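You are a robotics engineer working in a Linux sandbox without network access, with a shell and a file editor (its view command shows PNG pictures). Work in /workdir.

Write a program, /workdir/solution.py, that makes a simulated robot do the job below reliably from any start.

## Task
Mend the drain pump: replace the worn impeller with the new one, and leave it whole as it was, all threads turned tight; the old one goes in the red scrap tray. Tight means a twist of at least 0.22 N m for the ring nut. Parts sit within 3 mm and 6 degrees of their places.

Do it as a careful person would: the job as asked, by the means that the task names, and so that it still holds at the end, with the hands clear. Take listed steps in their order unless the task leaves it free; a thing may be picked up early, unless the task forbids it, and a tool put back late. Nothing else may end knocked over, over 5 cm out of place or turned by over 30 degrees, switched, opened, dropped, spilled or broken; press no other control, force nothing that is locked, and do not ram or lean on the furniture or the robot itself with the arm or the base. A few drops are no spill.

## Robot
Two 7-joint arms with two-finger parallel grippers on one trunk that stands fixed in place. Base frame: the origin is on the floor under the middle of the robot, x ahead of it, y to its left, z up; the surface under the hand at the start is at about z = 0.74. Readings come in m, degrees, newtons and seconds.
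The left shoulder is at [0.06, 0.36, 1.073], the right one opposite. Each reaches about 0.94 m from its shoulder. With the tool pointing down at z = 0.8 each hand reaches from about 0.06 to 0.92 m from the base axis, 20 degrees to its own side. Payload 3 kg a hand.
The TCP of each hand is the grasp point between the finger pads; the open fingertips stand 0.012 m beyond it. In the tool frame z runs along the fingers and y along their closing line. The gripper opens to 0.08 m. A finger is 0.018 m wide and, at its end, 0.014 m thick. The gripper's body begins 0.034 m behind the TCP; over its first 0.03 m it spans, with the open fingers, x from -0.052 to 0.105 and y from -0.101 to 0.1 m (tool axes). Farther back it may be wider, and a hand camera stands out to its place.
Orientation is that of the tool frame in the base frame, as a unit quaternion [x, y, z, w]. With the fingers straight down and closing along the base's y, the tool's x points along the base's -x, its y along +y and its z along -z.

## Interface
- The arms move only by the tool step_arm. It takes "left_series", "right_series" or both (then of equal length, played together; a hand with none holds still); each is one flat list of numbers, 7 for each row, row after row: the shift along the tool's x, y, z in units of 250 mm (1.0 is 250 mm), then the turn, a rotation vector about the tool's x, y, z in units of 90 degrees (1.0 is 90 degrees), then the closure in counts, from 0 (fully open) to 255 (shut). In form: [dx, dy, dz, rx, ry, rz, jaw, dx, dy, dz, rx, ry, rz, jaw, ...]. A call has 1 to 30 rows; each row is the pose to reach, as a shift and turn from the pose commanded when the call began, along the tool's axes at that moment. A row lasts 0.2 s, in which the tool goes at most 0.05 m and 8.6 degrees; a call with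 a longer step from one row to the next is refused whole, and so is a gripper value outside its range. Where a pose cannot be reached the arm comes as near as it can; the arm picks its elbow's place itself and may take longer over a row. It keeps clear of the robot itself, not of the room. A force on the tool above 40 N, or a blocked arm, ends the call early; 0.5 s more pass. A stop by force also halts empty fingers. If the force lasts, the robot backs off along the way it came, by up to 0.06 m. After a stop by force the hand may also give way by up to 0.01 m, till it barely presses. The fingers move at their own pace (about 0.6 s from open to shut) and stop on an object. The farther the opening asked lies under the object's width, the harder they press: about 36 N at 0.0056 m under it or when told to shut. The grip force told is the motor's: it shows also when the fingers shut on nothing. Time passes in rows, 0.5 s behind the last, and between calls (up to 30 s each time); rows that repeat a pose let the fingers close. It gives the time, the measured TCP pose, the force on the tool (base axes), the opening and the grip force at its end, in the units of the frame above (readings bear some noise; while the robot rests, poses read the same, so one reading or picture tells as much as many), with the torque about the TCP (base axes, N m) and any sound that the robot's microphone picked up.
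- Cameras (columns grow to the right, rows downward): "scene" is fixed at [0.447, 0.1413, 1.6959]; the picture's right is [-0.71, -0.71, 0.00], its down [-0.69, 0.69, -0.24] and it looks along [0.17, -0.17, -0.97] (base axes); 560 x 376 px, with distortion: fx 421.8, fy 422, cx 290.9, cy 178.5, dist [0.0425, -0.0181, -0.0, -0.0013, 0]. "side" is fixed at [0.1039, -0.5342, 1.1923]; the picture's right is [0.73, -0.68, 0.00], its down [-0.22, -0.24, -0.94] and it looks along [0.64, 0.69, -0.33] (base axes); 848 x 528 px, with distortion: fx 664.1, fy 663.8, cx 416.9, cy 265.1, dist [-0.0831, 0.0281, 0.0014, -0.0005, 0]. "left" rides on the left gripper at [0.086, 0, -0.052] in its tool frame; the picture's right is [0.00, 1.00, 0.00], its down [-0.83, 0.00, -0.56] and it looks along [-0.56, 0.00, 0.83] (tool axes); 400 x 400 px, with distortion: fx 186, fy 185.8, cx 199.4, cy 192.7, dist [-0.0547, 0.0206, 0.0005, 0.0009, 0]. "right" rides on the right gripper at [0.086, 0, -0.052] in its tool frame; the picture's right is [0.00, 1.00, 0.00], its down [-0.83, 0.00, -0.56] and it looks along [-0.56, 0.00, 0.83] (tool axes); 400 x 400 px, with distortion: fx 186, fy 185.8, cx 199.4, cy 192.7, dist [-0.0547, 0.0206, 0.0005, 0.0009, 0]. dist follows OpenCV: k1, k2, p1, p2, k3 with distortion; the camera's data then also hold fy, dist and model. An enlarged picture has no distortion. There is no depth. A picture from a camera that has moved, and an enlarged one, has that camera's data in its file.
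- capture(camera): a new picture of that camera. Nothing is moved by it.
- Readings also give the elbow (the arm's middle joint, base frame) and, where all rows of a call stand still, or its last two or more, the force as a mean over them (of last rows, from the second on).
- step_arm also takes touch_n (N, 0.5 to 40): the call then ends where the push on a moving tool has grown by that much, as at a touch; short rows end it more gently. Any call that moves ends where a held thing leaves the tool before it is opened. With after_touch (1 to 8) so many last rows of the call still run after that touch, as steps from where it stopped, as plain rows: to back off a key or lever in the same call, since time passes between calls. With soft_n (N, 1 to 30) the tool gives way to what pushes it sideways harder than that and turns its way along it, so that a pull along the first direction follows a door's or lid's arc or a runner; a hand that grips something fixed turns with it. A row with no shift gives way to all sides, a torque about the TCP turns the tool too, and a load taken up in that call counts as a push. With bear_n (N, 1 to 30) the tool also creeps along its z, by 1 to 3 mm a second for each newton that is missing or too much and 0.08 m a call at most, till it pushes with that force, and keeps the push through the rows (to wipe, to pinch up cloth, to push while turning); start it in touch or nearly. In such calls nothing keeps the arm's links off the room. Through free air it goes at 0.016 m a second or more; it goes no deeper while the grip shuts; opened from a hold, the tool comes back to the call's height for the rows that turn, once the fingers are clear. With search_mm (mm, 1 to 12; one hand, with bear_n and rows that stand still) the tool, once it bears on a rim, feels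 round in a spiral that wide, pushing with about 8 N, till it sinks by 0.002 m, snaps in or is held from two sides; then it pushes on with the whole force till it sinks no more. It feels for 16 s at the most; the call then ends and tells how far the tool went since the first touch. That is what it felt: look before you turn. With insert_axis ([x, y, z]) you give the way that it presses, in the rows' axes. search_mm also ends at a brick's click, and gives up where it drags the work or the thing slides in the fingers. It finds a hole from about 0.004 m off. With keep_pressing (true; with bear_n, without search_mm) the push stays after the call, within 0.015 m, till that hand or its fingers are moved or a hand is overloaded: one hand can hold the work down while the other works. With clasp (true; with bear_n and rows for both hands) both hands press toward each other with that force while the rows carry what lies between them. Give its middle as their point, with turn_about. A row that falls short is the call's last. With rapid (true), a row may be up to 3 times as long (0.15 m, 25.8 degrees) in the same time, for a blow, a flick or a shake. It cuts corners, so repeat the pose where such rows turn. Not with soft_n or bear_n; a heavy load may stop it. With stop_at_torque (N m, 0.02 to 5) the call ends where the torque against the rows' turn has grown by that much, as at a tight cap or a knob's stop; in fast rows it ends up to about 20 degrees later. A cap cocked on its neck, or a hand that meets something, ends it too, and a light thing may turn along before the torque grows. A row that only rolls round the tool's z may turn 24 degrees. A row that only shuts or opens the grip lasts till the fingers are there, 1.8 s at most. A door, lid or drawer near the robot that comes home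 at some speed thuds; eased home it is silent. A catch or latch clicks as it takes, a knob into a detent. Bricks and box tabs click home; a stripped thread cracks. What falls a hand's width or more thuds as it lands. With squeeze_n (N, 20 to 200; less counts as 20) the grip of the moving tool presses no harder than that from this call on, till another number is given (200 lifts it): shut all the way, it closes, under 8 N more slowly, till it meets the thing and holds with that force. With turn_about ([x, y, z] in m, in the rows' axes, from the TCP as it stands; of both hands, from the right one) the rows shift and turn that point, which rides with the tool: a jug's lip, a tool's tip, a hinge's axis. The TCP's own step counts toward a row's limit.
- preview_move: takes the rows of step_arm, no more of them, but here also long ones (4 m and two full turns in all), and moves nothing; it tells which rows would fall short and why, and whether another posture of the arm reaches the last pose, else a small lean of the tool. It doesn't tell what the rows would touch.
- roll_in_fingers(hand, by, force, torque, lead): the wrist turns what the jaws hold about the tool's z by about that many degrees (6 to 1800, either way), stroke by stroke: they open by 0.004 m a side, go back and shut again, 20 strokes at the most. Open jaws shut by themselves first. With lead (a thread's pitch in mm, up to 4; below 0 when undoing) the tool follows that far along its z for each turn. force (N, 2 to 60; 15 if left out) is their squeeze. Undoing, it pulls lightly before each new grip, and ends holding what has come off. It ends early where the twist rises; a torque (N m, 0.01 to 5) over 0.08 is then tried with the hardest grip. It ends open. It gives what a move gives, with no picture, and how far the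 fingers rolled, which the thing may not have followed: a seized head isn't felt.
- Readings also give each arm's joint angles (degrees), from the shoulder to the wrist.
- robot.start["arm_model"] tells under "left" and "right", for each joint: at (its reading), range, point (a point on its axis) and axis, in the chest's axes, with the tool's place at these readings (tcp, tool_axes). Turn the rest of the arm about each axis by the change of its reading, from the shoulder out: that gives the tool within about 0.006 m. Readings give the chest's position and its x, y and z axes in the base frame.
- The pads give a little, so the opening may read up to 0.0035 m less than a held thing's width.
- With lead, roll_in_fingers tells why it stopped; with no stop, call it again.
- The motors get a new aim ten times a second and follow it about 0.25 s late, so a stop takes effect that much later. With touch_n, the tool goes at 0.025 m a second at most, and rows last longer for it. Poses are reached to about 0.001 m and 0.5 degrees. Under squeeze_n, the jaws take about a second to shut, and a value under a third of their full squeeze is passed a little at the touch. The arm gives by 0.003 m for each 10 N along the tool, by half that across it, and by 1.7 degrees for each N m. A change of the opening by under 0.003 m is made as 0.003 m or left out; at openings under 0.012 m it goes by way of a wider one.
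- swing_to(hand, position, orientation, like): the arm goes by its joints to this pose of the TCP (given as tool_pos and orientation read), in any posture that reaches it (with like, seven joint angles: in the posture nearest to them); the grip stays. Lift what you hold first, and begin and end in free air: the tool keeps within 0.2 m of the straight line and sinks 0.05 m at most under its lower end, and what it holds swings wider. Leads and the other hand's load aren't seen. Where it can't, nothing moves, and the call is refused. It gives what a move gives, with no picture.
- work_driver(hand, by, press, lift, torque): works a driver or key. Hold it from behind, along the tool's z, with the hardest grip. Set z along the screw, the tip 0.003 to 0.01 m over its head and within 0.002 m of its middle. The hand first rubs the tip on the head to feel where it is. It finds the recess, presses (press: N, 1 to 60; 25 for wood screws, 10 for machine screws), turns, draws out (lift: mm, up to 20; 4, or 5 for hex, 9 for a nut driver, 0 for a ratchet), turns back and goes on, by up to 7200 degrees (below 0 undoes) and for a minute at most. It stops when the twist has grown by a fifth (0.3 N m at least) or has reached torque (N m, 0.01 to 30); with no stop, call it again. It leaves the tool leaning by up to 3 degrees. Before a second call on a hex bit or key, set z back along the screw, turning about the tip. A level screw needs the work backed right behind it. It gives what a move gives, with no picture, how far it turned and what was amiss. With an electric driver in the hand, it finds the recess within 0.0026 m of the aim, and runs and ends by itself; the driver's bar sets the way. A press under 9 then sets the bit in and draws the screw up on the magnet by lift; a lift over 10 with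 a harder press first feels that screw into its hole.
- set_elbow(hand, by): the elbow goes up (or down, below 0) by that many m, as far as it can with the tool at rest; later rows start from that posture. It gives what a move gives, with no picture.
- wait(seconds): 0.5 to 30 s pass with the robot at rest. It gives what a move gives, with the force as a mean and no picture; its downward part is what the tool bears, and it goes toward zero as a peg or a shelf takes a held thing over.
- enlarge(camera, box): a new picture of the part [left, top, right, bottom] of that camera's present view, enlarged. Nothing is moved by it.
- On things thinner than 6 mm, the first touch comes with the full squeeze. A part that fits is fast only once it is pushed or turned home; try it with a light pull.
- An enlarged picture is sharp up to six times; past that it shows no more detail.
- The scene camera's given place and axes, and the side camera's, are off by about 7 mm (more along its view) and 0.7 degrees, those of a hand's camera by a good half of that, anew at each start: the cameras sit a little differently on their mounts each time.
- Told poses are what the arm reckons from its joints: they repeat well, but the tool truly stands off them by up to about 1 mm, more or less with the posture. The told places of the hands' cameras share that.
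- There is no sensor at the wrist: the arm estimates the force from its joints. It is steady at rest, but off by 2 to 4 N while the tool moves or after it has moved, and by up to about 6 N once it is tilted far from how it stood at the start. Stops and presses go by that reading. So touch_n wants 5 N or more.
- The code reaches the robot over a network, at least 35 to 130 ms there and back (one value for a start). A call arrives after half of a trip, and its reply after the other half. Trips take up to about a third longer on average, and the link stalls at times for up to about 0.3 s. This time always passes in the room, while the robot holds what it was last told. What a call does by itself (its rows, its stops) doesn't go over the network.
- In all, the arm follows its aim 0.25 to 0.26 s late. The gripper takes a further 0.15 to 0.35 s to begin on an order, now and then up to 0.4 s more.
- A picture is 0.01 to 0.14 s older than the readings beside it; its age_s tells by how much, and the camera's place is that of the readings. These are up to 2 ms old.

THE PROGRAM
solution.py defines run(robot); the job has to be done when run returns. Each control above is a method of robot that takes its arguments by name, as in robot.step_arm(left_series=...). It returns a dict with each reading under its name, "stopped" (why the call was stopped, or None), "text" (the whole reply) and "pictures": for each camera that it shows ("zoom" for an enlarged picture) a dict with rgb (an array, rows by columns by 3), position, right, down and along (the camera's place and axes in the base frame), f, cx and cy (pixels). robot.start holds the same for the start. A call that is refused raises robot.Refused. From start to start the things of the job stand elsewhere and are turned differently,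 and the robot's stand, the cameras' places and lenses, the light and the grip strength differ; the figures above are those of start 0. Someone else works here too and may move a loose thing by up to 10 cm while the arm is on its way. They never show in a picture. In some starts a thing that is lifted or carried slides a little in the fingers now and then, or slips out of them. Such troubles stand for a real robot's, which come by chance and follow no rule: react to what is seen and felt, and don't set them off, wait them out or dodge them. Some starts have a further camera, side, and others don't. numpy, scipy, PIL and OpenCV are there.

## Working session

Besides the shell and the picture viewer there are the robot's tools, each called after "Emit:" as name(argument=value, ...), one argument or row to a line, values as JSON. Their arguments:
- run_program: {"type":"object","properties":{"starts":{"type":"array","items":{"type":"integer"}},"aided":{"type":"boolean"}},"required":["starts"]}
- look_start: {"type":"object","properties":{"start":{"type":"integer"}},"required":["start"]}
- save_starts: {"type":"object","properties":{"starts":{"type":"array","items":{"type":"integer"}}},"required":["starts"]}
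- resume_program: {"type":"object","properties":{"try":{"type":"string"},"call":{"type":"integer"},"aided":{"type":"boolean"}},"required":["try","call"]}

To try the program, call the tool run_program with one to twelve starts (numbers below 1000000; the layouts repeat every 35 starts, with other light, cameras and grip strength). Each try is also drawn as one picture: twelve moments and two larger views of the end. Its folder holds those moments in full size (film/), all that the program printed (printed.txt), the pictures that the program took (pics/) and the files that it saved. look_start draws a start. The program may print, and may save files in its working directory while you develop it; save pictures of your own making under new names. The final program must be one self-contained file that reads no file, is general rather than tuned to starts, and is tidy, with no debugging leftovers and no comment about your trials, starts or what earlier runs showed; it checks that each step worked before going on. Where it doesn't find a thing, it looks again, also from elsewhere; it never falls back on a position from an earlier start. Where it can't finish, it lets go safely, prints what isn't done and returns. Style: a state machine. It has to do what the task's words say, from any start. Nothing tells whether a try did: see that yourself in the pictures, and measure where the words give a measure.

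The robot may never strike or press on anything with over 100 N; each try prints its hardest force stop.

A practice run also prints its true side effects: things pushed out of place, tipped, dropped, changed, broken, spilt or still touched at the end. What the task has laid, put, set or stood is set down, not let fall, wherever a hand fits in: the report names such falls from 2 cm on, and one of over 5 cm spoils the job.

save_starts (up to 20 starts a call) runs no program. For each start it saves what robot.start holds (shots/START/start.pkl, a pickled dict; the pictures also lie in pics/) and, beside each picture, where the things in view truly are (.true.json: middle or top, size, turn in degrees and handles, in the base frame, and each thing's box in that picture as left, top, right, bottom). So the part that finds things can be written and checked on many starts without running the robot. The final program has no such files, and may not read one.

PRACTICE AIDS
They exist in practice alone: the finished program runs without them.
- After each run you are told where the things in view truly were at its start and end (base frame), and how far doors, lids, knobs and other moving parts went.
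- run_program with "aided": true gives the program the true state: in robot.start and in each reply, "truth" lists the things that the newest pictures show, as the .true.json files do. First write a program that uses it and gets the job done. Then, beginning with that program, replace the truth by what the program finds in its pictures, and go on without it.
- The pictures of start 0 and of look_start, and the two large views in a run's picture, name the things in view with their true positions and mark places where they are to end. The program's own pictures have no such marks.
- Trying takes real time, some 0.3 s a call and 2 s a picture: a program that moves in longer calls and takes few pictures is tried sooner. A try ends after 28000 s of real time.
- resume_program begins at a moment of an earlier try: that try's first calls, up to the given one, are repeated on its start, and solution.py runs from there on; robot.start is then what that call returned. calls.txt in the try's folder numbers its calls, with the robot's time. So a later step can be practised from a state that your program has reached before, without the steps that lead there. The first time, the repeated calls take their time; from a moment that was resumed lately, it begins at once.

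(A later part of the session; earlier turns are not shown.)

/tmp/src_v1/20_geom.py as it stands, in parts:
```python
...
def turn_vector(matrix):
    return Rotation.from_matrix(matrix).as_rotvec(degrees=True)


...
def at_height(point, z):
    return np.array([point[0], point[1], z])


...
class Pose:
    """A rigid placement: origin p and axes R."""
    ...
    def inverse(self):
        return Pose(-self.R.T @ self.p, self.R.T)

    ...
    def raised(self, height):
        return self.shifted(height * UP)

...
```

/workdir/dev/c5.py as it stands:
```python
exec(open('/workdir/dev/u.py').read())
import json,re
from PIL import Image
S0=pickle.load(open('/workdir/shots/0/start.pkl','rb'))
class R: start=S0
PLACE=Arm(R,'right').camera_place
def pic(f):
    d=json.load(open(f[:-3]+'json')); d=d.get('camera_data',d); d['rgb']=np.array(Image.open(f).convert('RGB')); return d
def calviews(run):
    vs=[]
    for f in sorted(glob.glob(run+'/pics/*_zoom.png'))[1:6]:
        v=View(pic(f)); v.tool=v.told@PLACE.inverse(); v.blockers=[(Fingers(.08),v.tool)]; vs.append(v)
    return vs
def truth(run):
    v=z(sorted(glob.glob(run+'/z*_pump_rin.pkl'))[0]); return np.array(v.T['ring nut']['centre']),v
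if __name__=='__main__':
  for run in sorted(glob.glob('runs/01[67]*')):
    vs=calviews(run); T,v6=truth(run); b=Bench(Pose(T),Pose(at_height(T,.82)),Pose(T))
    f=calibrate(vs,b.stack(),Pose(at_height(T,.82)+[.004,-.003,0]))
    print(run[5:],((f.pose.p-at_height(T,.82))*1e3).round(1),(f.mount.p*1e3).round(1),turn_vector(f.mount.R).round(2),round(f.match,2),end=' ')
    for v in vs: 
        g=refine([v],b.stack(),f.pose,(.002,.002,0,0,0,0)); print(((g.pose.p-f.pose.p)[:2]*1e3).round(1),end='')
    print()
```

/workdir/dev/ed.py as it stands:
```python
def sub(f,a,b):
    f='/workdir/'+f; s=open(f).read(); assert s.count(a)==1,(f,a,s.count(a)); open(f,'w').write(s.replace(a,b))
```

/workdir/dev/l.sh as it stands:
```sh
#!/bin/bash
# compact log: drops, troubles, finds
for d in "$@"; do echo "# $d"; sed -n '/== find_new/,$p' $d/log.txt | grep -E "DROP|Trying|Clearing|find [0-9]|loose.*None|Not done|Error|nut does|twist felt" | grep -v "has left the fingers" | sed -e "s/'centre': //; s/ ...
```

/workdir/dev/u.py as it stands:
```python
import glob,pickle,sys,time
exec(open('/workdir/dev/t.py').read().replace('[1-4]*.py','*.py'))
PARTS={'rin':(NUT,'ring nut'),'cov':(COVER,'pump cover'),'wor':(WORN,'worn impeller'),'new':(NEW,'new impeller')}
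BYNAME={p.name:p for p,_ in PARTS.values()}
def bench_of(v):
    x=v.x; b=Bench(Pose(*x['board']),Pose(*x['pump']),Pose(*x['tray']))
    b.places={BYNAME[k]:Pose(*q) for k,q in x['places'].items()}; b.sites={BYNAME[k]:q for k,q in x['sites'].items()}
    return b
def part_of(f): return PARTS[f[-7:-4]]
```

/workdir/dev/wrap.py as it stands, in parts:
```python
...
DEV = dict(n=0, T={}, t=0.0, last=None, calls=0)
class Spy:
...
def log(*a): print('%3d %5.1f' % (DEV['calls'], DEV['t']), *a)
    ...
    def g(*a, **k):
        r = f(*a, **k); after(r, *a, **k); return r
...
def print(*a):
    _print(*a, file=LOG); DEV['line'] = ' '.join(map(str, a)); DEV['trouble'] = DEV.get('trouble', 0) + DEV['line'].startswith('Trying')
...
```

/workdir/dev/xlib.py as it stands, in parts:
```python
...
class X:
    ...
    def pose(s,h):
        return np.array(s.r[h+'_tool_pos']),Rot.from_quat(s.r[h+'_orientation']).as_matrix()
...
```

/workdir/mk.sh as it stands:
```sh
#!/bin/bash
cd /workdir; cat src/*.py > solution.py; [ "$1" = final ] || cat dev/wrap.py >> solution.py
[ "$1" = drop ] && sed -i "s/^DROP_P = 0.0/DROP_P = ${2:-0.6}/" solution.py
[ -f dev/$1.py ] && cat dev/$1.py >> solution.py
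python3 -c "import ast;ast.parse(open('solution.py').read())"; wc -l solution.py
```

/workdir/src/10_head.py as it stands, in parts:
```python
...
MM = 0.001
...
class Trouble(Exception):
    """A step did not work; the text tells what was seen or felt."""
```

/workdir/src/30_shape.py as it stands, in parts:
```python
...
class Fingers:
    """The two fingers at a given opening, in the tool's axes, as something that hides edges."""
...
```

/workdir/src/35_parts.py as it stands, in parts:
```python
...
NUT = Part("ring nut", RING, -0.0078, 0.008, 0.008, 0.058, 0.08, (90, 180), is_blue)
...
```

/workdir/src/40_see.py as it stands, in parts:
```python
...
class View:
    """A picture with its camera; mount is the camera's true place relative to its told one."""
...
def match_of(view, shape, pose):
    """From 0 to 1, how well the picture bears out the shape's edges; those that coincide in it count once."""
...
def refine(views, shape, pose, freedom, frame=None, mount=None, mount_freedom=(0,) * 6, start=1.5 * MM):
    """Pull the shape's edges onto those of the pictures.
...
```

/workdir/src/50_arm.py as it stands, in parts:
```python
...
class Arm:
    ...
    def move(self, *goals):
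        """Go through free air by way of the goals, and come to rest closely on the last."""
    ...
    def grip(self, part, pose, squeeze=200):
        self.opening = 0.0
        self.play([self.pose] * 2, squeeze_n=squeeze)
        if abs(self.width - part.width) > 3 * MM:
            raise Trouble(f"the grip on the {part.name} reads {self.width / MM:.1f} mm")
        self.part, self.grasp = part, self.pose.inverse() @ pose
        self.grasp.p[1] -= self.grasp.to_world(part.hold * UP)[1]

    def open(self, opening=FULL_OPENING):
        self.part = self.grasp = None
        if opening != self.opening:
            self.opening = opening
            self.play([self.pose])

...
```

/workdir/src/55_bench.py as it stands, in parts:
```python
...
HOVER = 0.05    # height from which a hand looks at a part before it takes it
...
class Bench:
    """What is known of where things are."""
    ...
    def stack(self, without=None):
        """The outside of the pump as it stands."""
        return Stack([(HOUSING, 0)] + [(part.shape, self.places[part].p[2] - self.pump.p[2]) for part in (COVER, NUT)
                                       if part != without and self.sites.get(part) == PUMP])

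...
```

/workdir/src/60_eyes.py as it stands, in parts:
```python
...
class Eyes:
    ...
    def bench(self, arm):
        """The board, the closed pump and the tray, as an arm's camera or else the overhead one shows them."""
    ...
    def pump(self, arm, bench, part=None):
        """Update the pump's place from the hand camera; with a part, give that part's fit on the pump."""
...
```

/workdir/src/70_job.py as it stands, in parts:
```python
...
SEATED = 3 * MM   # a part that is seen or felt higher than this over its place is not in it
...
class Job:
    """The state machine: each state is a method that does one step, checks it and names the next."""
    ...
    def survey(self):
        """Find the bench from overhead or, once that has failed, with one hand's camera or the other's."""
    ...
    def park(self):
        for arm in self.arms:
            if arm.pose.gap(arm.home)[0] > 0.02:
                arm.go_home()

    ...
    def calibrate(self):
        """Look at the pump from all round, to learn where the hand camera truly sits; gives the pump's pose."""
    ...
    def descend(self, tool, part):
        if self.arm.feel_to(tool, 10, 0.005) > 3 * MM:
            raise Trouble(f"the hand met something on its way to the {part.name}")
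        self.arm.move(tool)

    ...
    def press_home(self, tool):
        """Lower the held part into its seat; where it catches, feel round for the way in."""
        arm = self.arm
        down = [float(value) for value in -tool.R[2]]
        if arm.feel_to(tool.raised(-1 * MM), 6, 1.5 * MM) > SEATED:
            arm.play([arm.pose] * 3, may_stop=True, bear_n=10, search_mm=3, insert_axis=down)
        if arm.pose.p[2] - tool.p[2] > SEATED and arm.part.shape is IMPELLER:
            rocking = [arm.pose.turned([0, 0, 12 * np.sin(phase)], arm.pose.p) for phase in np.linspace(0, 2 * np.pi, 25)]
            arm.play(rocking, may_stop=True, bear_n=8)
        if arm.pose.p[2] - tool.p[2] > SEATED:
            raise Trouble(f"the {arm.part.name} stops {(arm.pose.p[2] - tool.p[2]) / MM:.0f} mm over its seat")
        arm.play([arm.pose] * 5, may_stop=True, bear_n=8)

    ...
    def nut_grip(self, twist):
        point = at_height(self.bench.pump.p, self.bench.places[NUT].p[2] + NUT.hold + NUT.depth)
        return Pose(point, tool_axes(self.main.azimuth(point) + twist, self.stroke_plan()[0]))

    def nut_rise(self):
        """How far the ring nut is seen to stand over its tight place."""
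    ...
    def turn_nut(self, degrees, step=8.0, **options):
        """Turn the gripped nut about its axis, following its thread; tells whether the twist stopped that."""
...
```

View /workdir/v/a.png

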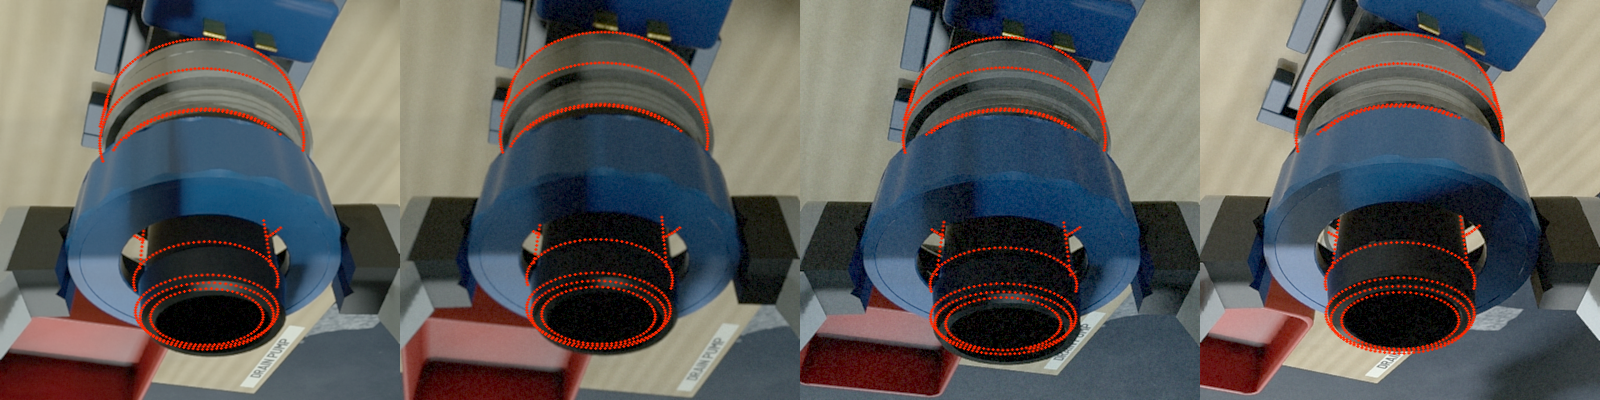

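```bash
cd /workdir && cat > dev/c7.py <<'EOF'
exec(open('/workdir/dev/c5.py').read().split("if __name__")[0])
for run in ['runs/016_start2','runs/017_start10','runs/018_start37','runs/018_start49','runs/017_start12']:
    vs=calviews(run); v6=z(sorted(glob.glob(run+'/z*_pump_rin.pkl'))[0]); b=bench_of(v6); P=np.array([round((b.pump.p[0]-.005)/.05)*.05+.005,round(b.pump.p[1]/.05)*.05,.82])
    b=Bench(Pose(P),Pose(P),Pose(P)); st=b.stack()
    print(run[5:],[l[10:] for l in open(run+'/log.txt') if ' calib ' in l][0].strip())
    f=calibrate(vs,st,Pose(P+[.004,-.003,0]))
    for k in range(3):
        print('   ',((f.pose.p-P)*1e3).round(1),(f.mount.p*1e3).round(1),turn_vector(f.mount.R).round(2),round(f.match,2),[round(match_of(v,st,f.pose),2) for v in vs])
        f=refine(vs,st,Pose(at_height(f.pose.p,.82)),(3*MM,3*MM,1*MM,0,0,0),mount=f.mount,mount_freedom=(3*MM,)*3+(.4,)*3)
EOF
python3 dev/c7.py
```

```text
016_start2 calib right [755.1 -99.9 819.1] [-2.1  0.  -1.7] [-0.2  0.   0.7] 0.58
    [ 0.1  0.1 -0.9] [-2.1 -0.  -1.7] [-0.23  0.01  0.68] 0.6 [0.63, 0.51, 0.6, 0.63, 0.61]
    [ 0.1  0.2 -0.9] [-1.9 -0.1 -1.7] [-0.25 -0.06  0.86] 0.6 [0.63, 0.51, 0.6, 0.64, 0.61]
    [ 0.1  0.2 -0.9] [-1.8 -0.1 -1.7] [-0.25 -0.1   0.92] 0.6 [0.63, 0.51, 0.6, 0.64, 0.61]
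017_start10 calib right [ 754.5 -150.4  818.8] [ 3.5 -3.6 -6.9] [-0.5 -0.4  0.3] 0.49
    [-0.5 -0.4 -0.5] [ 3.4 -2.8 -7.4] [-0.32 -0.34  0.23] 0.49 [0.46, 0.39, 0.58, 0.55, 0.46]
    [-0.5 -0.3 -0.6] [ 3.7 -2.9 -7.4] [-0.35 -0.45  0.39] 0.49 [0.46, 0.4, 0.58, 0.55, 0.46]
    [-0.6 -0.2 -0.6] [ 3.8 -2.9 -7.3] [-0.35 -0.5   0.49] 0.49 [0.46, 0.4, 0.58, 0.55, 0.45]
018_start37 calib right [ 755.1 -100.4  819. ] [ 1.8 -2.5  5.2] [-0.2 -0.3  0.4] 0.61
    [ 0.1 -0.4 -1. ] [ 1.8 -2.5  5.2] [-0.22 -0.26  0.42] 0.61 [0.65, 0.57, 0.57, 0.65, 0.63]
    [ 0.1 -0.4 -1. ] [ 2.1 -2.6  5.2] [-0.26 -0.35  0.58] 0.61 [0.65, 0.57, 0.58, 0.65, 0.62]
    [ 0.1 -0.4 -1. ] [ 2.2 -2.6  5.2] [-0.26 -0.39  0.64] 0.61 [0.65, 0.57, 0.58, 0.65, 0.62]
018_start49 calib right [655.2  -0.2 820.3] [-0.7  0.9  4.3] [-0.3 -0.  -0. ] 0.65
    [ 0.2 -0.2  0.3] [-0.7  0.9  4.2] [-0.27 -0.03 -0.03] 0.65 [0.67, 0.57, 0.67, 0.69, 0.64]
    [ 0.2 -0.2  0.3] [-0.7  0.8  4.3] [-0.3  -0.03 -0.04] 0.65 [0.67, 0.57, 0.67, 0.69, 0.64]
    [ 0.2 -0.2  0.3] [-0.7  0.8  4.3] [-0.31 -0.03 -0.04] 0.65 [0.66, 0.57, 0.67, 0.69, 0.64]
017_start12 calib right [ 704.5 -101.2  819.3] [-1.  -1.7 -6.6] [-0.5 -0.5  0.7] 0.58
    [-0.4 -1.2 -0.8] [-1.  -1.7 -6.5] [-0.54 -0.51  0.65] 0.58 [0.62, 0.54, 0.62, 0.53, 0.57]
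    [-0.4 -1.1 -0.9] [-0.5 -2.  -6.5] [-0.63 -0.69  0.93] 0.59 [0.62, 0.55, 0.62, 0.56, 0.58]
    [-0.4 -1.1 -0.9] [-0.3 -2.1 -6.5] [-0.64 -0.76  1.05] 0.59 [0.62, 0.55, 0.62, 0.57, 0.58]
```

```bash
cd /workdir && cat > dev/c8.py <<'EOF'
exec(open('/workdir/dev/c5.py').read().split("if __name__")[0])
def cal_views(run):
    fs=sorted(glob.glob(run+'/pics/*_zoom.png')); fs=fs[2:7] if int(run[5:8])>=23 else fs[1:6]; vs=[]
    for f in fs:
        v=View(pic(f)); v.tool=v.told@PLACE.inverse(); v.blockers=[(Fingers(.08),v.tool)]; vs.append(v)
    return vs
tot={}
for run in ['runs/016_start2','runs/017_start10','runs/018_start37','runs/018_start39','runs/018_start42','runs/018_start49','runs/017_start12','runs/017_start8','runs/024_start1008','runs/024_start1060']:
    vs=cal_views(run); later=[z(f) for f in sorted(glob.glob(run+'/z*_pump_rin.pkl'))]; later=[later[0]]+([later[-1]] if len(later)>3 else [])
    b=bench_of(later[0]); P=np.array([round((b.pump.p[0]-.005)/.05)*.05+.005,round(b.pump.p[1]/.05)*.05,.82])
    st=Bench(Pose(P),Pose(P),Pose(P)).stack(); f0=calibrate(vs,st,Pose(P)); print(run[5:],end=' ')
    for name,zf,rf,extra in (('now',1,.4,0),('rot',1,1.5,0),('rotz',3,1.5,0),('+view',1,.7,1)):
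        f=refine(vs+later[:extra],st,Pose(at_height(f0.pose.p,.82)),(3*MM,3*MM,zf*MM,0,0,0),mount=Pose(f0.mount.p),mount_freedom=(3*MM,)*3+(rf,)*3)
        out=[]
        for v in later:
            v.camera=v.told@f.mount; g=refine([v],st,f.pose,(1.5*MM,1.5*MM,0,0,0,0)); out.append(g)
        tot.setdefault(name,[]).extend([(g.match,np.linalg.norm((g.pose.p-P)[:2])*1e3,abs(f.pose.p[2]-.82)*1e3) for g in out])
        print('|',name,'z%.1f'%((f.pose.p[2]-.82)*1e3),'%.2f'%out[0].match,((out[0].pose.p-P)[:2]*1e3).round(1),end=' ')
    print(turn_vector(f.mount.R).round(1))
for k,v in tot.items(): print(k,np.mean(v,0).round(2),np.max(v,0).round(2))
EOF
python3 dev/c8.py
```

```text
016_start2 | now z-0.9 0.51 [1.1 0.9] | rot z-0.9 0.51 [1.1 0.9] | rotz z-1.0 0.51 [1.1 0.9] | +view z-0.9 0.50 [1.1 0.9] [-0.2 -0.   0.8]
017_start10 | now z-0.4 0.43 [0.9 0.4] | rot z-0.6 0.44 [0.9 0.4] | rotz z-0.8 0.44 [0.9 0.4] | +view z-0.6 0.44 [0.9 0.4] [-0.4 -0.4  0.4]
018_start37 | now z-1.0 0.48 [ 1.5 -0.7] | rot z-1.0 0.48 [ 1.5 -0.7] | rotz z-1.1 0.48 [ 1.5 -0.7] | +view z-1.1 0.48 [ 1.5 -0.7] [-0.3 -0.4  0.6]
018_start39 | now z-0.3 0.58 [-0.2 -0.9] | rot z-0.4 0.58 [-0.2 -0.9] | rotz z-0.5 0.58 [-0.2 -0.9] | +view z-0.4 0.59 [-0.2 -1. ] [-0.7  0.2 -0.2]
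018_start42 | now z-0.2 0.64 [0.4 0.1] | rot z-0.1 0.64 [0.4 0.1] | rotz z-0.2 0.64 [0.4 0.1] | +view z0.1 0.63 [0.4 0.1] [ 0.1 -0.1  0. ]
018_start49 | now z0.3 0.66 [ 0.1 -0.4] | rot z0.3 0.66 [ 0.1 -0.4] | rotz z0.3 0.66 [ 0.1 -0.4] | +view z0.4 0.66 [ 0.1 -0.4] [-0.3  0.  -0.2]
017_start12 | now z-0.8 0.60 [-0.2 -1.9] | rot z-0.9 0.61 [-0.2 -1.9] | rotz z-1.0 0.61 [-0.2 -1.9] | +view z-0.9 0.60 [-0.2 -1.8] [-0.6 -0.6  0.4]
017_start8 | now z-0.8 0.60 [-1.3 -0.2] | rot z-0.9 0.61 [-1.3 -0.2] | rotz z-1.0 0.61 [-1.3 -0.2] | +view z-0.8 0.61 [-1.2 -0.2] [-0.4 -0.7  0.9]
024_start1008 | now z-0.1 0.62 [ 0.6 -0.1] | rot z-0.1 0.62 [ 0.6 -0.1] | rotz z-0.1 0.62 [ 0.6 -0.1] | +view z-0.1 0.62 [ 0.6 -0.1] [-0.1 -0.1  0.3]
024_start1060 | now z0.2 0.65 [0.8 0.6] | rot z0.2 0.65 [0.8 0.6] | rotz z0.2 0.65 [0.8 0.6] | +view z-0.0 0.65 [0.7 0.7] [-0.3 -0.4  0.4]
now [0.57 1.14 0.48] [0.66 2.36 0.98]
rot [0.57 1.14 0.52] [0.66 2.35 1.02]
rotz [0.57 1.14 0.59] [0.66 2.35 1.14]
+view [0.57 1.13 0.5 ] [0.66 2.26 1.06]
```

```bash
cd /workdir && cat > dev/c9.py <<'EOF'
exec(open('/workdir/dev/c5.py').read().split("if __name__")[0])
for run in ['runs/017_start10','runs/018_start37','runs/018_start39','runs/018_start42','runs/018_start49','runs/017_start12','runs/017_start8','runs/024_start1008','runs/024_start1060']:
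    print(run[5:],end=' '); last=None
    for l in open(run+'/log.txt'):
        w=l.split()
        if len(w)>3 and w[2]=='held': held=int(w[3])
        if len(w)>3 and w[2]=='pump': last=int(w[3])
        if len(w)>3 and w[2]=='home':
            v=z(glob.glob(run+'/z%03d_*'%last)[0]); b=bench_of(v); h=z(glob.glob(run+'/z%03d_*'%held)[0]); part=BYNAME[v.a['part']]
            v.blockers.append((part.shape,v.tool@Pose(*v.a['grasp'])))
            f0=refine([v],b.stack(),b.pump,(1.5*MM,1.5*MM,0,0,0,0)); f=refine([v],b.stack(),b.pump,(1.5*MM,1.5*MM,1.5*MM,0,0,0))
            print('|',part.name[:3],'home',w[-1],'d',((f.pose.p-b.pump.p)*1e3).round(1),'%.2f>%.2f'%(f0.match,f.match),end=' ')
    print()
EOF
python3 dev/c9.py
```

```text
017_start10 | new home 1.5 d [-0.4 -0.1  0.9] 0.48>0.48 | cov home 0.8 d [0. 0. 0.] 0.57>0.57 | rin home 1.3 d [ 0.1  0.2 -0.6] 0.48>0.48 
018_start37 | new home 2.0 d [-0.1 -0.2  0.5] 0.52>0.54 | cov home 0.6 d [ 0. -0.  0.] 0.58>0.58 | rin home 0.7 d [ 0.1  0.1 -0.3] 0.51>0.51 
018_start39 | new home 0.3 d [-0.1  0.1 -0.4] 0.54>0.57 | cov home -0.0 d [-0.1  0.4 -1. ] 0.61>0.64 | rin home 0.0 d [-0.   0.3 -0.8] 0.49>0.50 
018_start42 | new home -0.1 d [-0.1 -0.   0.3] 0.59>0.61 | cov home -0.6 d [ 0.2 -0.  -0.6] 0.60>0.61 | rin home -0.3 d [ 0.6  0.  -1.6] 0.50>0.54 
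018_start49 | new home -0.5 d [ 0.   0.1 -0.1] 0.47>0.47 | cov home -0.4 d [ 0.2 -0.  -0.4] 0.60>0.60 | rin home -0.3 d [ 0.5  0.  -1.2] 0.54>0.54 
017_start12 | new home 1.0 d [-0.4  0.7 -1.6] 0.55>0.60 | cov home -0.2 d [ 0.1  0.5 -1.2] 0.59>0.62 | rin home 0.2 d [ 0.2  0.5 -1.1] 0.56>0.58 
017_start8 | new home -0.3 d [-0.2  0.3 -1. ] 0.56>0.62 | cov home -0.0 d [-0.   0.2 -0.6] 0.58>0.60 | rin home 0.4 d [ 0.   0.1 -0.3] 0.50>0.50 
024_start1008 | new home -0.4 d [ 0.2 -0.2 -0.6] 0.55>0.52 | cov home -0.2 d [ 0.5  0.1 -1.2] 0.61>0.67 | rin home -0.4 d [ 0.5  0.1 -1.2] 0.51>0.55 
024_start1060 | new home -0.3 d [ 0.1  0.1 -0.3] 0.52>0.55 | cov home -0.2 d [-0.1 -0.   0.3] 0.57>0.58 | rin home -0.6 d [ 0.3  0.  -0.6] 0.54>0.54 
```

```bash
cd /workdir && cat > /tmp/e.py <<'EOF'
exec(open('/workdir/dev/ed.py').read())
sub('src/70_job.py','''        if arm.pose.p[2] - tool.p[2] > SEATED:
            raise Trouble(f"the {arm.part.name} stops''','''        if arm.pose.p[2] - tool.p[2] > 1.5 * SEATED:
            raise Trouble(f"the {arm.part.name} stops''')
EOF
python3 /tmp/e.py; cat > dev/strip.py <<'EOF'
def run(robot):
    job = Job(Spy(robot)); job.survey()
    job.nut_rise(); arm = job.arm
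    for squeeze in (20, 30, 200, 200):
        arm.open(); tool = job.nut_grip(60); arm.move(tool.raised(HOVER)); job.descend(tool, NUT)
        t0 = arm.torque[2]; arm.grip(NUT, job.bench.places[NUT], squeeze); T = []
        for k in range(8):
            job.turn_nut(-12, step=6); T.append(arm.torque[2] - t0)
        arm.open(); job.nut_rise(); log('STRIP', squeeze, ' '.join('%.2f' % t for t in T), DEV['T']['ring nut']['yaw'], DEV['T']['ring nut']['centre'])
    job.park()
EOF
./mk.sh strip
```

```text
1623 solution.py
```

Emit:
run_program(
  starts=[1060,49],
  aided=true,
)

```text
start 1060: the program ran to its end; ended at 141 s after 101 calls; force stops 0; side effects: none; picture: runs/025_start1060/film.png
truly, at the start (base frame, m): new impeller middle [0.753, -0.289, 0.77], turned -17.0 degrees; pump cover middle [0.755, -0.15, 0.834], turned -90.0 degrees; ring nut middle [0.755, -0.15, 0.819], turned -90.0 degrees; worn impeller middle [0.755, -0.15, 0.816], turned -90.0 degrees; pump scrap top [0.775, 0.065, 0.758], turned -90.0 degrees; red scrap tray middle [0.775, 0.065, 0.769], turned -90.0 degrees; drain pump body middle [0.755, -0.143, 0.787], turned -90.0 degrees; drain pump board middle [0.755, -0.15, 0.751], turned -90.0 degrees
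truly, at the end (base frame, m): new impeller middle [0.753, -0.289, 0.77], turned -17.0 degrees; pump cover middle [0.755, -0.15, 0.834], turned -94.0 degrees; ring nut middle [0.755, -0.15, 0.819], turned -102.0 degrees; worn impeller middle [0.755, -0.15, 0.816], turned -91.0 degrees; pump scrap top [0.775, 0.065, 0.758], turned -90.0 degrees

start 49: the program ran to its end; ended at 138 s after 99 calls; force stops 0; side effects: none; picture: runs/025_start49/film.png
truly, at the start (base frame, m): new impeller middle [0.69, -0.154, 0.77], turned -21.0 degrees; pump cover middle [0.655, 0.0, 0.834], turned -90.0 degrees; ring nut middle [0.655, 0.0, 0.819], turned -90.0 degrees; worn impeller middle [0.655, 0.0, 0.816], turned -90.0 degrees; pump scrap top [0.675, 0.215, 0.758], turned -90.0 degrees; red scrap tray middle [0.675, 0.215, 0.769], turned -90.0 degrees; drain pump body middle [0.655, 0.007, 0.787], turned -90.0 degrees; drain pump board middle [0.655, 0.0, 0.751], turned -90.0 degrees; first clear tape length middle [0.886, 0.394, 0.776], turned to -0.0 degrees (shut 0.0, open 140.0); second clear tape length middle [0.906, 0.4, 0.776], turned to 0.0 degrees (shut 0.0, open 140.0); clear tape roll middle [0.879, 0.451, 0.776], turned -94.0 degrees; orange gun brake knob middle [0.863, -0.498, 0.823], turned to 0.0 degrees (shut 0.0, open 180.0)
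truly, at the end (base frame, m): new impeller middle [0.69, -0.154, 0.77], turned -21.0 degrees; pump cover middle [0.655, 0.0, 0.834], turned -94.0 degrees; ring nut middle [0.655, 0.0, 0.819], turned -103.0 degrees; worn impeller middle [0.655, 0.0, 0.816], turned -90.0 degrees; pump scrap top [0.675, 0.215, 0.758], turned -90.0 degrees
truly, parts that move: first clear tape length turns from 0 (shut) to 140 (open) degrees: -0 at the start, -0 to -0 on the way, -0 at the end; second clear tape length turns from 0 (shut) to 140 (open) degrees: 0 at the start, 0 to 0 on the way, 0 at the end; orange gun brake knob turns from 0 (shut) to 180 (open) degrees: 0 at the start, 0 to 0 on the way, 0 at the end
```

```bash
cd /workdir && grep -hE "STRIP|stop|grip" runs/025*/log.txt | cut -c1-200
```

```text
 33  48.8 grip right ring nut w 58.5 F 19 [ 755.5 -148.1  827.6] twist 60 tilt 0
 45  63.0 STRIP 20 0.57 0.33 0.48 0.39 0.32 0.35 0.56 0.45 -97.0 [0.755, -0.15, 0.819]
 63  87.3 STRIP 30 0.37 0.81 0.55 0.68 0.71 0.90 0.64 0.63 -100.0 [0.755, -0.15, 0.819]
 81 111.4 STRIP 200 0.68 0.68 0.63 0.87 0.56 0.96 0.90 0.84 -101.0 [0.755, -0.15, 0.819]
 99 135.7 STRIP 200 0.63 0.40 0.58 0.60 0.48 0.57 0.39 0.73 -102.0 [0.755, -0.15, 0.819]
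 32  47.3 grip right ring nut w 58.0 F 21 [655.5  -0.2 828.8] twist 60 tilt 0
 44  61.5 STRIP 20 0.32 0.43 0.54 0.32 0.42 0.48 0.33 0.38 -97.0 [0.655, 0.0, 0.819]
 61  85.0 STRIP 30 0.39 0.25 0.36 0.25 0.36 0.42 0.57 0.34 -98.0 [0.655, 0.0, 0.819]
 79 108.6 STRIP 200 0.80 0.69 0.71 0.79 0.84 0.71 0.83 0.76 -101.0 [0.655, 0.0, 0.819]
 97 132.2 STRIP 200 1.04 1.17 0.98 0.85 0.96 0.94 0.75 0.84 -103.0 [0.655, 0.0, 0.819]
```

```bash
cd /workdir && ./mk.sh drop 0.6
```

```text
1613 solution.py
```

Emit:
run_program(
  starts=[72,74,75,77,1009,1062],
  aided=true,
)

```text
start 72: the program ran to its end; ended at 703 s after 406 calls; force stops 0; side effects: none; picture: runs/026_start72/film.png
truly, at the start (base frame, m): new impeller middle [0.731, -0.314, 0.77], turned -34.0 degrees; pump cover middle [0.755, -0.1, 0.834], turned -90.0 degrees; ring nut middle [0.755, -0.1, 0.819], turned -90.0 degrees; worn impeller middle [0.755, -0.1, 0.816], turned -90.0 degrees; pump scrap top [0.775, 0.115, 0.758], turned -90.0 degrees; red scrap tray middle [0.775, 0.115, 0.769], turned -90.0 degrees; drain pump body middle [0.755, -0.093, 0.787], turned -90.0 degrees
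truly, at the end (base frame, m): new impeller middle [0.755, -0.1, 0.816], turned 0.0 degrees; pump cover middle [0.755, -0.1, 0.834], turned -112.0 degrees; ring nut middle [0.755, -0.1, 0.819], turned 156.0 degrees; worn impeller middle [0.776, 0.115, 0.774], turned -46.0 degrees; pump scrap top [0.775, 0.115, 0.758], turned -90.0 degrees
truly, parts that move: first clear tape length turns from 0 (shut) to 140 (open) degrees: -0 at the start, -0 to -0 on the way, -0 at the end; second clear tape length turns from 0 (shut) to 140 (open) degrees: 0 at the start, 0 to 0 on the way, 0 at the end; orange gun brake knob turns from 0 (shut) to 180 (open) degrees: 0 at the start, 0 to 0 on the way, 0 at the end; orange gun hub turns from 0 (shut) to 360 (open) degrees: -0 at the start, -0 to -0 on the way, -0 at the end; orange gun tape guide turns from 0 (shut) to 38 (open) degrees: -0.2 at the start, -0.2 to -0.2 on the way, -0.2 at the end; orange gun roller turns from 0 (shut) to 360 (open) degrees: -0 at the start, -0 to -0 on the way, -0 at the end; orange gun wiper turns from -20 (shut) to 50 (open) degrees: 0 at the start, 0 to 0 on the way, 0 at the end
4 troubles; The pump has its new impeller and is closed tight; the worn

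start 74: the program ran to its end; ended at 762 s after 459 calls; force stops 0; side effects: none; picture: runs/026_start74/film.png
truly, at the start (base frame, m): new impeller middle [0.736, -0.274, 0.77], turned 16.0 degrees; pump cover middle [0.755, -0.1, 0.834], turned -90.0 degrees; ring nut middle [0.755, -0.1, 0.819], turned -90.0 degrees; worn impeller middle [0.755, -0.1, 0.816], turned -90.0 degrees; pump scrap top [0.775, 0.115, 0.758], turned -90.0 degrees; red scrap tray middle [0.775, 0.115, 0.769], turned -90.0 degrees; drain pump body middle [0.755, -0.093, 0.787], turned -90.0 degrees; drain pump board middle [0.755, -0.1, 0.751], turned -90.0 degrees
truly, at the end (base frame, m): new impeller middle [0.755, -0.1, 0.816], turned -1.0 degrees; pump cover middle [0.756, -0.1, 0.834], turned -118.0 degrees; ring nut middle [0.755, -0.1, 0.819], turned 153.0 degrees; worn impeller middle [0.77, 0.124, 0.77], turned -29.0 degrees; pump scrap top [0.775, 0.115, 0.758], turned -90.0 degrees
truly, parts that move: first clear tape length turns from 0 (shut) to 140 (open) degrees: -0 at the start, -0 to -0 on the way, -0 at the end; orange gun tape guide turns from 0 (shut) to 38 (open) degrees: -0.2 at the start, -0.2 to -0.2 on the way, -0.2 at the end; orange gun brake knob turns from 0 (shut) to 180 (open) degrees: 0 at the start, 0 to 0 on the way, 0 at the end; orange gun hub turns from 0 (shut) to 360 (open) degrees: -0 at the start, -0 to -0 on the way, -0 at the end; orange gun roller turns from 0 (shut) to 360 (open) degrees: -0 at the start, -0 to -0 on the way, -0 at the end; second clear tape length turns from 0 (shut) to 140 (open) degrees: 0 at the start, 0 to 0 on the way, 0 at the end
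6 troubles; The pump has its new impeller and is closed tight; the worn

start 75: the program ran to its end; ended at 623 s after 358 calls; force stops 0; side effects: none; picture: runs/026_start75/film.png
truly, at the start (base frame, m): new impeller middle [0.75, -0.195, 0.77], turned -125.0 degrees; pump cover middle [0.705, -0.05, 0.834], turned -90.0 degrees; ring nut middle [0.705, -0.05, 0.819], turned -90.0 degrees; worn impeller middle [0.705, -0.05, 0.816], turned -90.0 degrees; pump scrap top [0.725, 0.165, 0.758], turned -90.0 degrees; red scrap tray middle [0.725, 0.165, 0.769], turned -90.0 degrees; drain pump body middle [0.705, -0.043, 0.787], turned -90.0 degrees; drain pump board middle [0.705, -0.05, 0.751], turned -90.0 degrees
truly, at the end (base frame, m): new impeller middle [0.705, -0.05, 0.816], turned -91.0 degrees; pump cover middle [0.704, -0.05, 0.834], turned 158.0 degrees; ring nut middle [0.705, -0.05, 0.819], turned 141.0 degrees; worn impeller middle [0.708, 0.167, 0.774], turned -136.0 degrees; pump scrap top [0.725, 0.165, 0.758], turned -90.0 degrees
truly, parts that move: orange gun tape guide turns from 0 (shut) to 38 (open) degrees: -0.2 at the start, -0.2 to -0.2 on the way, -0.2 at the end; orange gun brake knob turns from 0 (shut) to 180 (open) degrees: 0 at the start, 0 to 0 on the way, 0 at the end; orange gun hub turns from 0 (shut) to 360 (open) degrees: -0 at the start, -0 to -0 on the way, -0 at the end; orange gun roller turns from 0 (shut) to 360 (open) degrees: -0 at the start, -0 to -0 on the way, -0 at the end; orange gun wiper turns from -20 (shut) to 50 (open) degrees: 0 at the start, 0 to 0 on the way, 0 at the end; first clear tape length turns from 0 (shut) to 140 (open) degrees: -0 at the start,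 -0 to -0 on the way, -0 at the end; second clear tape length turns from 0 (shut) to 140 (open) degrees: 0 at the start, 0 to 0 on the way, 0 at the end
4 troubles; The pump has its new impeller and is closed tight; the worn

start 77: the program ran to its end; ended at 793 s after 446 calls; force stops 0; side effects: none; picture: runs/026_start77/film.png
truly, at the start (base frame, m): new impeller middle [0.823, -0.217, 0.77], turned -129.0 degrees; pump cover middle [0.805, -0.1, 0.834], turned -90.0 degrees; ring nut middle [0.805, -0.1, 0.819], turned -90.0 degrees; worn impeller middle [0.805, -0.1, 0.816], turned -90.0 degrees; pump scrap top [0.825, 0.115, 0.758], turned -90.0 degrees; red scrap tray middle [0.825, 0.115, 0.769], turned -90.0 degrees; drain pump body middle [0.805, -0.093, 0.787], turned -90.0 degrees
truly, at the end (base frame, m): new impeller middle [0.804, -0.1, 0.816], turned -91.0 degrees; pump cover middle [0.804, -0.1, 0.834], turned -130.0 degrees; ring nut middle [0.805, -0.1, 0.819], turned 151.0 degrees; worn impeller middle [0.804, 0.111, 0.774], turned 180.0 degrees; pump scrap top [0.825, 0.115, 0.758], turned -90.0 degrees
truly, parts that move: orange gun tape guide turns from 0 (shut) to 38 (open) degrees: -0.2 at the start, -0.2 to -0.2 on the way, -0.2 at the end; orange gun brake knob turns from 0 (shut) to 180 (open) degrees: 0 at the start, 0 to 0 on the way, 0 at the end; orange gun roller turns from 0 (shut) to 360 (open) degrees: -0 at the start, -0 to -0 on the way, -0 at the end; orange gun hub turns from 0 (shut) to 360 (open) degrees: -0 at the start, -0 to -0 on the way, -0 at the end; clear tape end turns from 0 (shut) to 140 (open) degrees: 0 at the start, 0 to 0 on the way, 0 at the end; first clear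 tape length turns from 0 (shut) to 140 (open) degrees: -0 at the start, -0 to -0 on the way, -0 at the end; second clear tape length turns from 0 (shut) to 140 (open) degrees: 0 at the start, 0 to 0 on the way, 0 at the end
5 troubles; The pump has its new impeller and is closed tight; the worn

start 1009: the program ran to its end; ended at 135 s after 74 calls; force stops 6, the hardest at 40 N; side effects: none; picture: runs/026_start1009/film.png
truly, at the start (base frame, m): new impeller middle [0.847, -0.092, 0.77], turned -48.0 degrees; pump cover middle [0.755, -0.1, 0.834], turned -90.0 degrees; ring nut middle [0.755, -0.1, 0.819], turned -90.0 degrees; worn impeller middle [0.755, -0.1, 0.816], turned -90.0 degrees; pump scrap top [0.775, 0.115, 0.758], turned -90.0 degrees; red scrap tray middle [0.775, 0.115, 0.769], turned -90.0 degrees
truly, at the end (base frame, m): new impeller middle [0.847, -0.092, 0.77], turned -48.0 degrees; pump cover middle [0.755, -0.1, 0.834], turned -90.0 degrees; ring nut middle [0.755, -0.1, 0.819], turned -90.0 degrees; worn impeller middle [0.755, -0.1, 0.816], turned -90.0 degrees; pump scrap top [0.775, 0.115, 0.758], turned -90.0 degrees
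truly, parts that move: first clear tape length turns from 0 (shut) to 140 (open) degrees: -0 at the start, -0 to -0 on the way, -0 at the end
6 troubles; Not done: find the new impeller; take off the ring nut; take

start 1062: the program ran to its end; ended at 2010 s after 538 calls; force stops 0; side effects: none; picture: runs/026_start1062/film.png
truly, at the start (base frame, m): new impeller middle [0.778, -0.21, 0.77], turned -114.0 degrees; pump cover middle [0.705, -0.1, 0.834], turned -90.0 degrees; ring nut middle [0.705, -0.1, 0.819], turned -90.0 degrees; worn impeller middle [0.705, -0.1, 0.816], turned -90.0 degrees; pump scrap top [0.725, 0.115, 0.758], turned -90.0 degrees; red scrap tray middle [0.725, 0.115, 0.769], turned -90.0 degrees; drain pump body middle [0.705, -0.093, 0.787], turned -90.0 degrees; drain pump board middle [0.705, -0.1, 0.751], turned -90.0 degrees
truly, at the end (base frame, m): new impeller middle [0.778, -0.21, 0.77], turned -114.0 degrees; pump cover middle [0.617, -0.003, 0.774], turned -90.0 degrees; ring nut middle [0.694, -0.222, 0.762], turned 35.0 degrees; worn impeller middle [0.707, -0.085, 0.836], turned -90.0 degrees; pump scrap top [0.725, 0.115, 0.758], turned -90.0 degrees
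truly, parts that move: orange gun tape guide turns from 0 (shut) to 38 (open) degrees: -0.2 at the start, -0.2 to -0.2 on the way, -0.2 at the end; orange gun roller turns from 0 (shut) to 360 (open) degrees: -0 at the start, -0 to -0 on the way, -0 at the end; orange gun brake knob turns from 0 (shut) to 180 (open) degrees: 0 at the start, 0 to 0 on the way, 0 at the end; orange gun hub turns from 0 (shut) to 360 (open) degrees: -0 at the start, -0 to -0 on the way, -0 at the end
7 troubles; Not done: put the worn impeller in the tray; fit the new imp
```

```bash
cd /workdir && dev/l.sh runs/026*
```

```text
# runs/026_start1009
# runs/026_start1062
107 232.8 DROP at [ 690.8 -223.3 883.7]
119 249.6 find 9 ring nut at [ 693. -233. 766.4] err [-0.9 -1.1 -0.9] tilt 180.0/180 0.65 0.77 
152 302.5 DROP at [713.5 5.6 879.4]
164 319.9 find 16 worn impeller at [ 703.1 -102. 820.4] None None 
173 363.0 find 19 worn impeller at [ 718. -138. 766.4] None None 
182 406.4 find 22 worn impeller at [690.5 52. 766.4] None None 
191 446.5 find 25 worn impeller at [ 698. -135.5 766.4] None None 
220 518.2 find 28 worn impeller at [765.5 187. 766.4] None None 
226 555.4 find 30 worn impeller at [710.5 187. 766.4] None None 
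237 600.8 find 33 worn impeller at [ 745.5 -105.5 766.4] None None 
243 637.6 find 35 worn impeller at [705.5 177. 766.4] None None 
Trying to put the worn impeller in the tray: the worn impeller is not to be found.
253 683.8 find 38 worn impeller at [ 703.1 -102. 820.4] None None 
262 727.7 find 41 worn impeller at [ 715.5 -138. 766.4] None None 
271 771.3 find 44 worn impeller at [690.5 49.5 766.4] None None 
280 813.4 find 47 worn impeller at [ 485.5 -398. 766.4] None None 
291 845.1 find 50 worn impeller at [765.5 187. 766.4] None None 
297 882.4 find 52 worn impeller at [715.5 187. 766.4] None None 
308 928.8 find 55 worn impeller at [ 745.5 -105.5 766.4] None None 
314 966.1 find 57 worn impeller at [ 713. -170.5 766.4] None None 
Trying to put the worn impeller in the tray: the worn impeller is not to be found.
324 1010.4 find 60 worn impeller at [ 703.1 -102. 820.4] None None 
332 1052.1 find 63 worn impeller at [ 695.5 -135.5 766.4] None None 
341 1095.0 find 66 worn impeller at [ 715.5 -138. 766.4] None None 
350 1138.6 find 69 worn impeller at [693. 49.5 766.4] None None 
361 1186.2 find 72 worn impeller at [768. 187. 766.4] None None 
367 1223.3 find 74 worn impeller at [723. 187. 766.4] None None 
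378 1268.8 find 77 worn impeller at [ 748. -105.5 766.4] None None 
386 1312.0 find 79 worn impeller at [708. 177. 766.4] None None 
Trying to put the worn impeller in the tray: the worn impeller is not to be found.
396 1354.3 find 82 worn impeller at [ 703.1 -102. 820.4] None None 
405 1397.1 find 85 worn impeller at [ 698. -135.5 766.4] None None 
414 1439.9 find 88 worn impeller at [ 715.5 -138. 766.4] None None 
423 1481.7 find 91 worn impeller at [ 610.5 -460.5 766.4] None None 
433 1510.4 find 94 worn impeller at [765.5 187. 766.4] None None 
439 1544.5 find 96 worn impeller at [718. 187. 766.4] None None 
450 1591.3 find 99 worn impeller at [ 745.5 -105.5 766.4] None None 
458 1633.7 find 101 worn impeller at [708. 177. 766.4] None None 
Trying to put the worn impeller in the tray: the worn impeller is not to be found.
468 1678.1 find 104 worn impeller at [ 703.1 -102. 820.4] None None 
477 1721.5 find 107 worn impeller at [ 698. -135.5 766.4] None None 
486 1764.1 find 110 worn impeller at [ 715.5 -135.5 766.4] None None 
495 1808.1 find 113 worn impeller at [690.5 49.5 766.4] None None 
506 1853.0 find 116 worn impeller at [765.5 187. 766.4] None None 
512 1887.5 find 118 worn impeller at [725.5 187. 766.4] None None 
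523 1931.6 find 121 worn impeller at [ 748. -105.5 766.4] None None 
531 1974.0 find 123 worn impeller at [708. 177. 766.4] None None 
Trying to put the worn impeller in the tray: the worn impeller is not to be found.
Not done: put the worn impeller in the tray; fit the new impeller; put the cover back; put the ring nut back; turn the ring nut tight; check the finis
# runs/026_start72
103 212.8 DROP at [ 680.6 -221.1 853.2]
115 229.5 find 9 ring nut at [ 690.5 -193.4 765.5] err [-0.4 -0.5 -0.7] tilt 0.0/0 0.62 0.72 
126 246.2 DROP at [ 754.1 -100.9 869.4]
138 263.2 find 13 cover at [ 753.7 -101.4 819.5] err [-1.2 -1. -0.4] tilt 0.6/0 0.57 0.70 
171 320.1 DROP at [758.3 5.8 878.5]
200 359.8 find 20 worn impeller at [833. 6.6 765.5] err [-0.7 0.8 2.9] tilt 0.6/0 0.42 0.55 
227 411.4 loose 24 new impeller at [ 730.4 -314.6 769.5] None None 
237 425.9 find 27 new impeller at [ 730.5 -315.9 765.5] err [-0.9 -0.5 -0.2] tilt 0.0/0 0.57 0.56 
272 474.7 DROP at [ 753.4 -102.3 896.6]
284 491.7 find 35 cover at [ 753.5 -101.4 819.5] err [-0.4 -0.3 -0.2] tilt 14.0/14 0.62 0.64 
384 681.7 twist felt 0.64 at twist 2 157.0
393 694.1 twist felt 0.47 at twist 68 156.0
# runs/026_start74
103 208.3 DROP at [ 712. -152.5 882.5]
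115 225.4 find 9 ring nut at [ 755.3 -101.1 819.8] err [ 0.5 -0.2 -0.7] tilt 56.7/56 0.57 0.66 
152 287.6 DROP at [670.7 -2.8 806.4]
164 305.7 find 18 cover at [671.8 -2.9 765.8] err [ 0.7 -0.3 -0.6] tilt 0.0/0 0.44 0.63 
178 337.9 DROP at [763.1 106.2 877.9]
207 377.9 find 22 worn impeller at [776.8 119.6 765.8] err [0.3 0.4 2.7] tilt 113.3/113 0.57 0.65 
244 433.2 DROP at [670. -2.1 800.9]
Trying to put the cover back: the right arm dropped.
266 459.8 loose 31 cover at [670.2 -3.6 773.3] None None 
276 475.2 find 34 cover at [721.8 19.6 765.8] err [ 1.1 -0.4 -0.4] tilt 0.0/0 0.47 0.61 
312 525.7 DROP at [ 755.8 -100.3 892.8]
324 542.3 find 42 ring nut at [ 755.4 -101. 819.8] err [ 0.4 -0.8 0.1] tilt 0.3/0 0.61 0.70 
Trying to put the ring nut back: the ring nut stops 5 mm over its seat.
434 740.5 twist felt 0.60 at twist 4 154.0
443 752.5 twist felt 0.49 at twist 68 153.0
# runs/026_start75
108 213.5 DROP at [615.8 51.1 794.9]
119 231.4 find 10 ring nut at [616.7 50.6 765.5] err [-0.5 -0.9 -1.1] tilt 0.0/0 0.63 0.71 
131 248.5 DROP at [ 644.4 -168.8 879.4]
143 265.7 find 14 cover at [ 666.7 -159.4 765.5] err [ 0.4 0.2 -1.6] tilt 112.7/110 0.52 0.37 
202 375.9 DROP at [ 644.5 -166.9 811.4]
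214 393.4 find 25 cover at [ 681.7 -169.4 765.5] err [-0.3 -0.6 -0.5] tilt 0.0/0 0.54 0.63 
250 443.0 DROP at [705.1 -51.4 892.1]
262 461.0 find 33 ring nut at [704.4 -51.3 819.5] err [-0.6 -1.4 -0.1] tilt 0.0/0 0.57 0.70 
336 602.4 twist felt 0.64 at twist 3 142.0
344 613.6 twist felt 0.48 at twist 68 141.0
# runs/026_start77
127 265.0 DROP at [ 804.2 -102.1 880.1]
138 281.5 find 10 ring nut at [ 803.6 -101. 820.3] err [-0.7 -0.3 -0.5] tilt 0.3/0 0.62 0.71 
173 332.2 DROP at [718.9 -2.4 807.8]
185 350.4 find 18 cover at [717.7 -1.1 766.3] None None 
194 371.7 find 21 cover at [782.7 18.9 766.3] err [-0.5 -0.4 -0.4] tilt 0.0/0 0.69 0.68 
205 401.9 DROP at [ 803.8 -101.3 867.1]
217 419.2 find 25 worn impeller at [ 804.4 -100.9 820.3] err [ 0.2 -0.3 -0.7] tilt 0.3/0 0.46 0.59 
240 461.7 loose 28 worn impeller at [803.8 112.3 780.4] None None 
Trying to put the worn impeller in the tray: the worn impeller is not where it was set down.
269 506.5 find 31 worn impeller at [800.2 108.9 766.3] err [-0.1 -0.3 2.4] tilt 0.0/0 0.47 0.57 
337 602.2 DROP at [ 804.6 -100.1 878.4]
349 620.1 find 45 ring nut at [ 804.3 -100.8 820.3] err [-1. -0.5 -0.1] tilt 0.2/0 0.64 0.72 
423 770.2 twist felt 0.53 at twist 2 151.0
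432 783.4 twist felt 0.40 at twist 66 151.0
```

```bash
cd /workdir && sed -n 1,16p runs/026_start1009/log.txt | cut -c1-230; ls runs/026_start1009/film
```

```text
  5   5.7 tray [-7.  3.] 0
  6   5.7 bench [750. -95. 754.] 0.0 0.0
 24  29.9 calib right [ 754.2 -100.   819.3] [ 2.9 -0.9 -1.1] [-0.4  0.1  0.2] 0.63
 24  29.9 == survey -> find_new
 27  40.7 tray [-4.2 -2.2] 0
 27  40.7 seeds 1 [[845.0, -90.0], [630.0, 105.0], [630.0, 162.0], [878.0, 195.0], [763.0, -143.0]] true {'centre': [0.847, -0.092, 0.77], 'tilt': 0}
 31  49.9    stop {} stopped in row 14 (right hand): the force on the tool passed its limit at 40 N (the readings are from after th []
Trying to find the new impeller: the right arm stopped in row 14 (right hand): the force on the tool passed its limit at 40 N (the readings are from after the stop); the commanded pose is now the measured one.
 35  56.5 tray [-4.2 -2.2] 0
 35  56.5 seeds 2 [[845.0, -90.0], [630.0, 105.0], [630.0, 162.0], [878.0, 195.0], [758.0, 197.0]] true {'centre': [0.847, -0.092, 0.77], 'tilt': 0}
 39  65.7    stop {} stopped in row 14 (right hand): the force on the tool passed its limit at 40 N (the readings are from after th []
Trying to find the new impeller: the right arm stopped in row 14 (right hand): the force on the tool passed its limit at 40 N (the readings are from after the stop); the commanded pose is now the measured one.
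 43  72.2 tray [-4.2 -2.2] 0
 43  72.2 seeds 3 [[845.0, -90.0], [630.0, 105.0], [630.0, 162.0], [875.0, 195.0], [745.0, -458.0]] true {'centre': [0.847, -0.092, 0.77], 'tilt': 0}
 47  81.1    stop {} stopped in row 13 (right hand): the force on the tool passed its limit at 40 N (the readings are from after th []
Trying to find the new impeller: the right arm stopped in row 13 (right hand): the force on the tool passed its limit at 40 N (the readings are from after the stop); the commanded pose is now the measured one.
00_0s.png
01_6s.png
02_25s.png
03_40s.png
04_46s.png
05_57s.png
06_72s.png
07_83s.png
08_93s.png
09_104s.png
10_119s.png
11_135s.png
```

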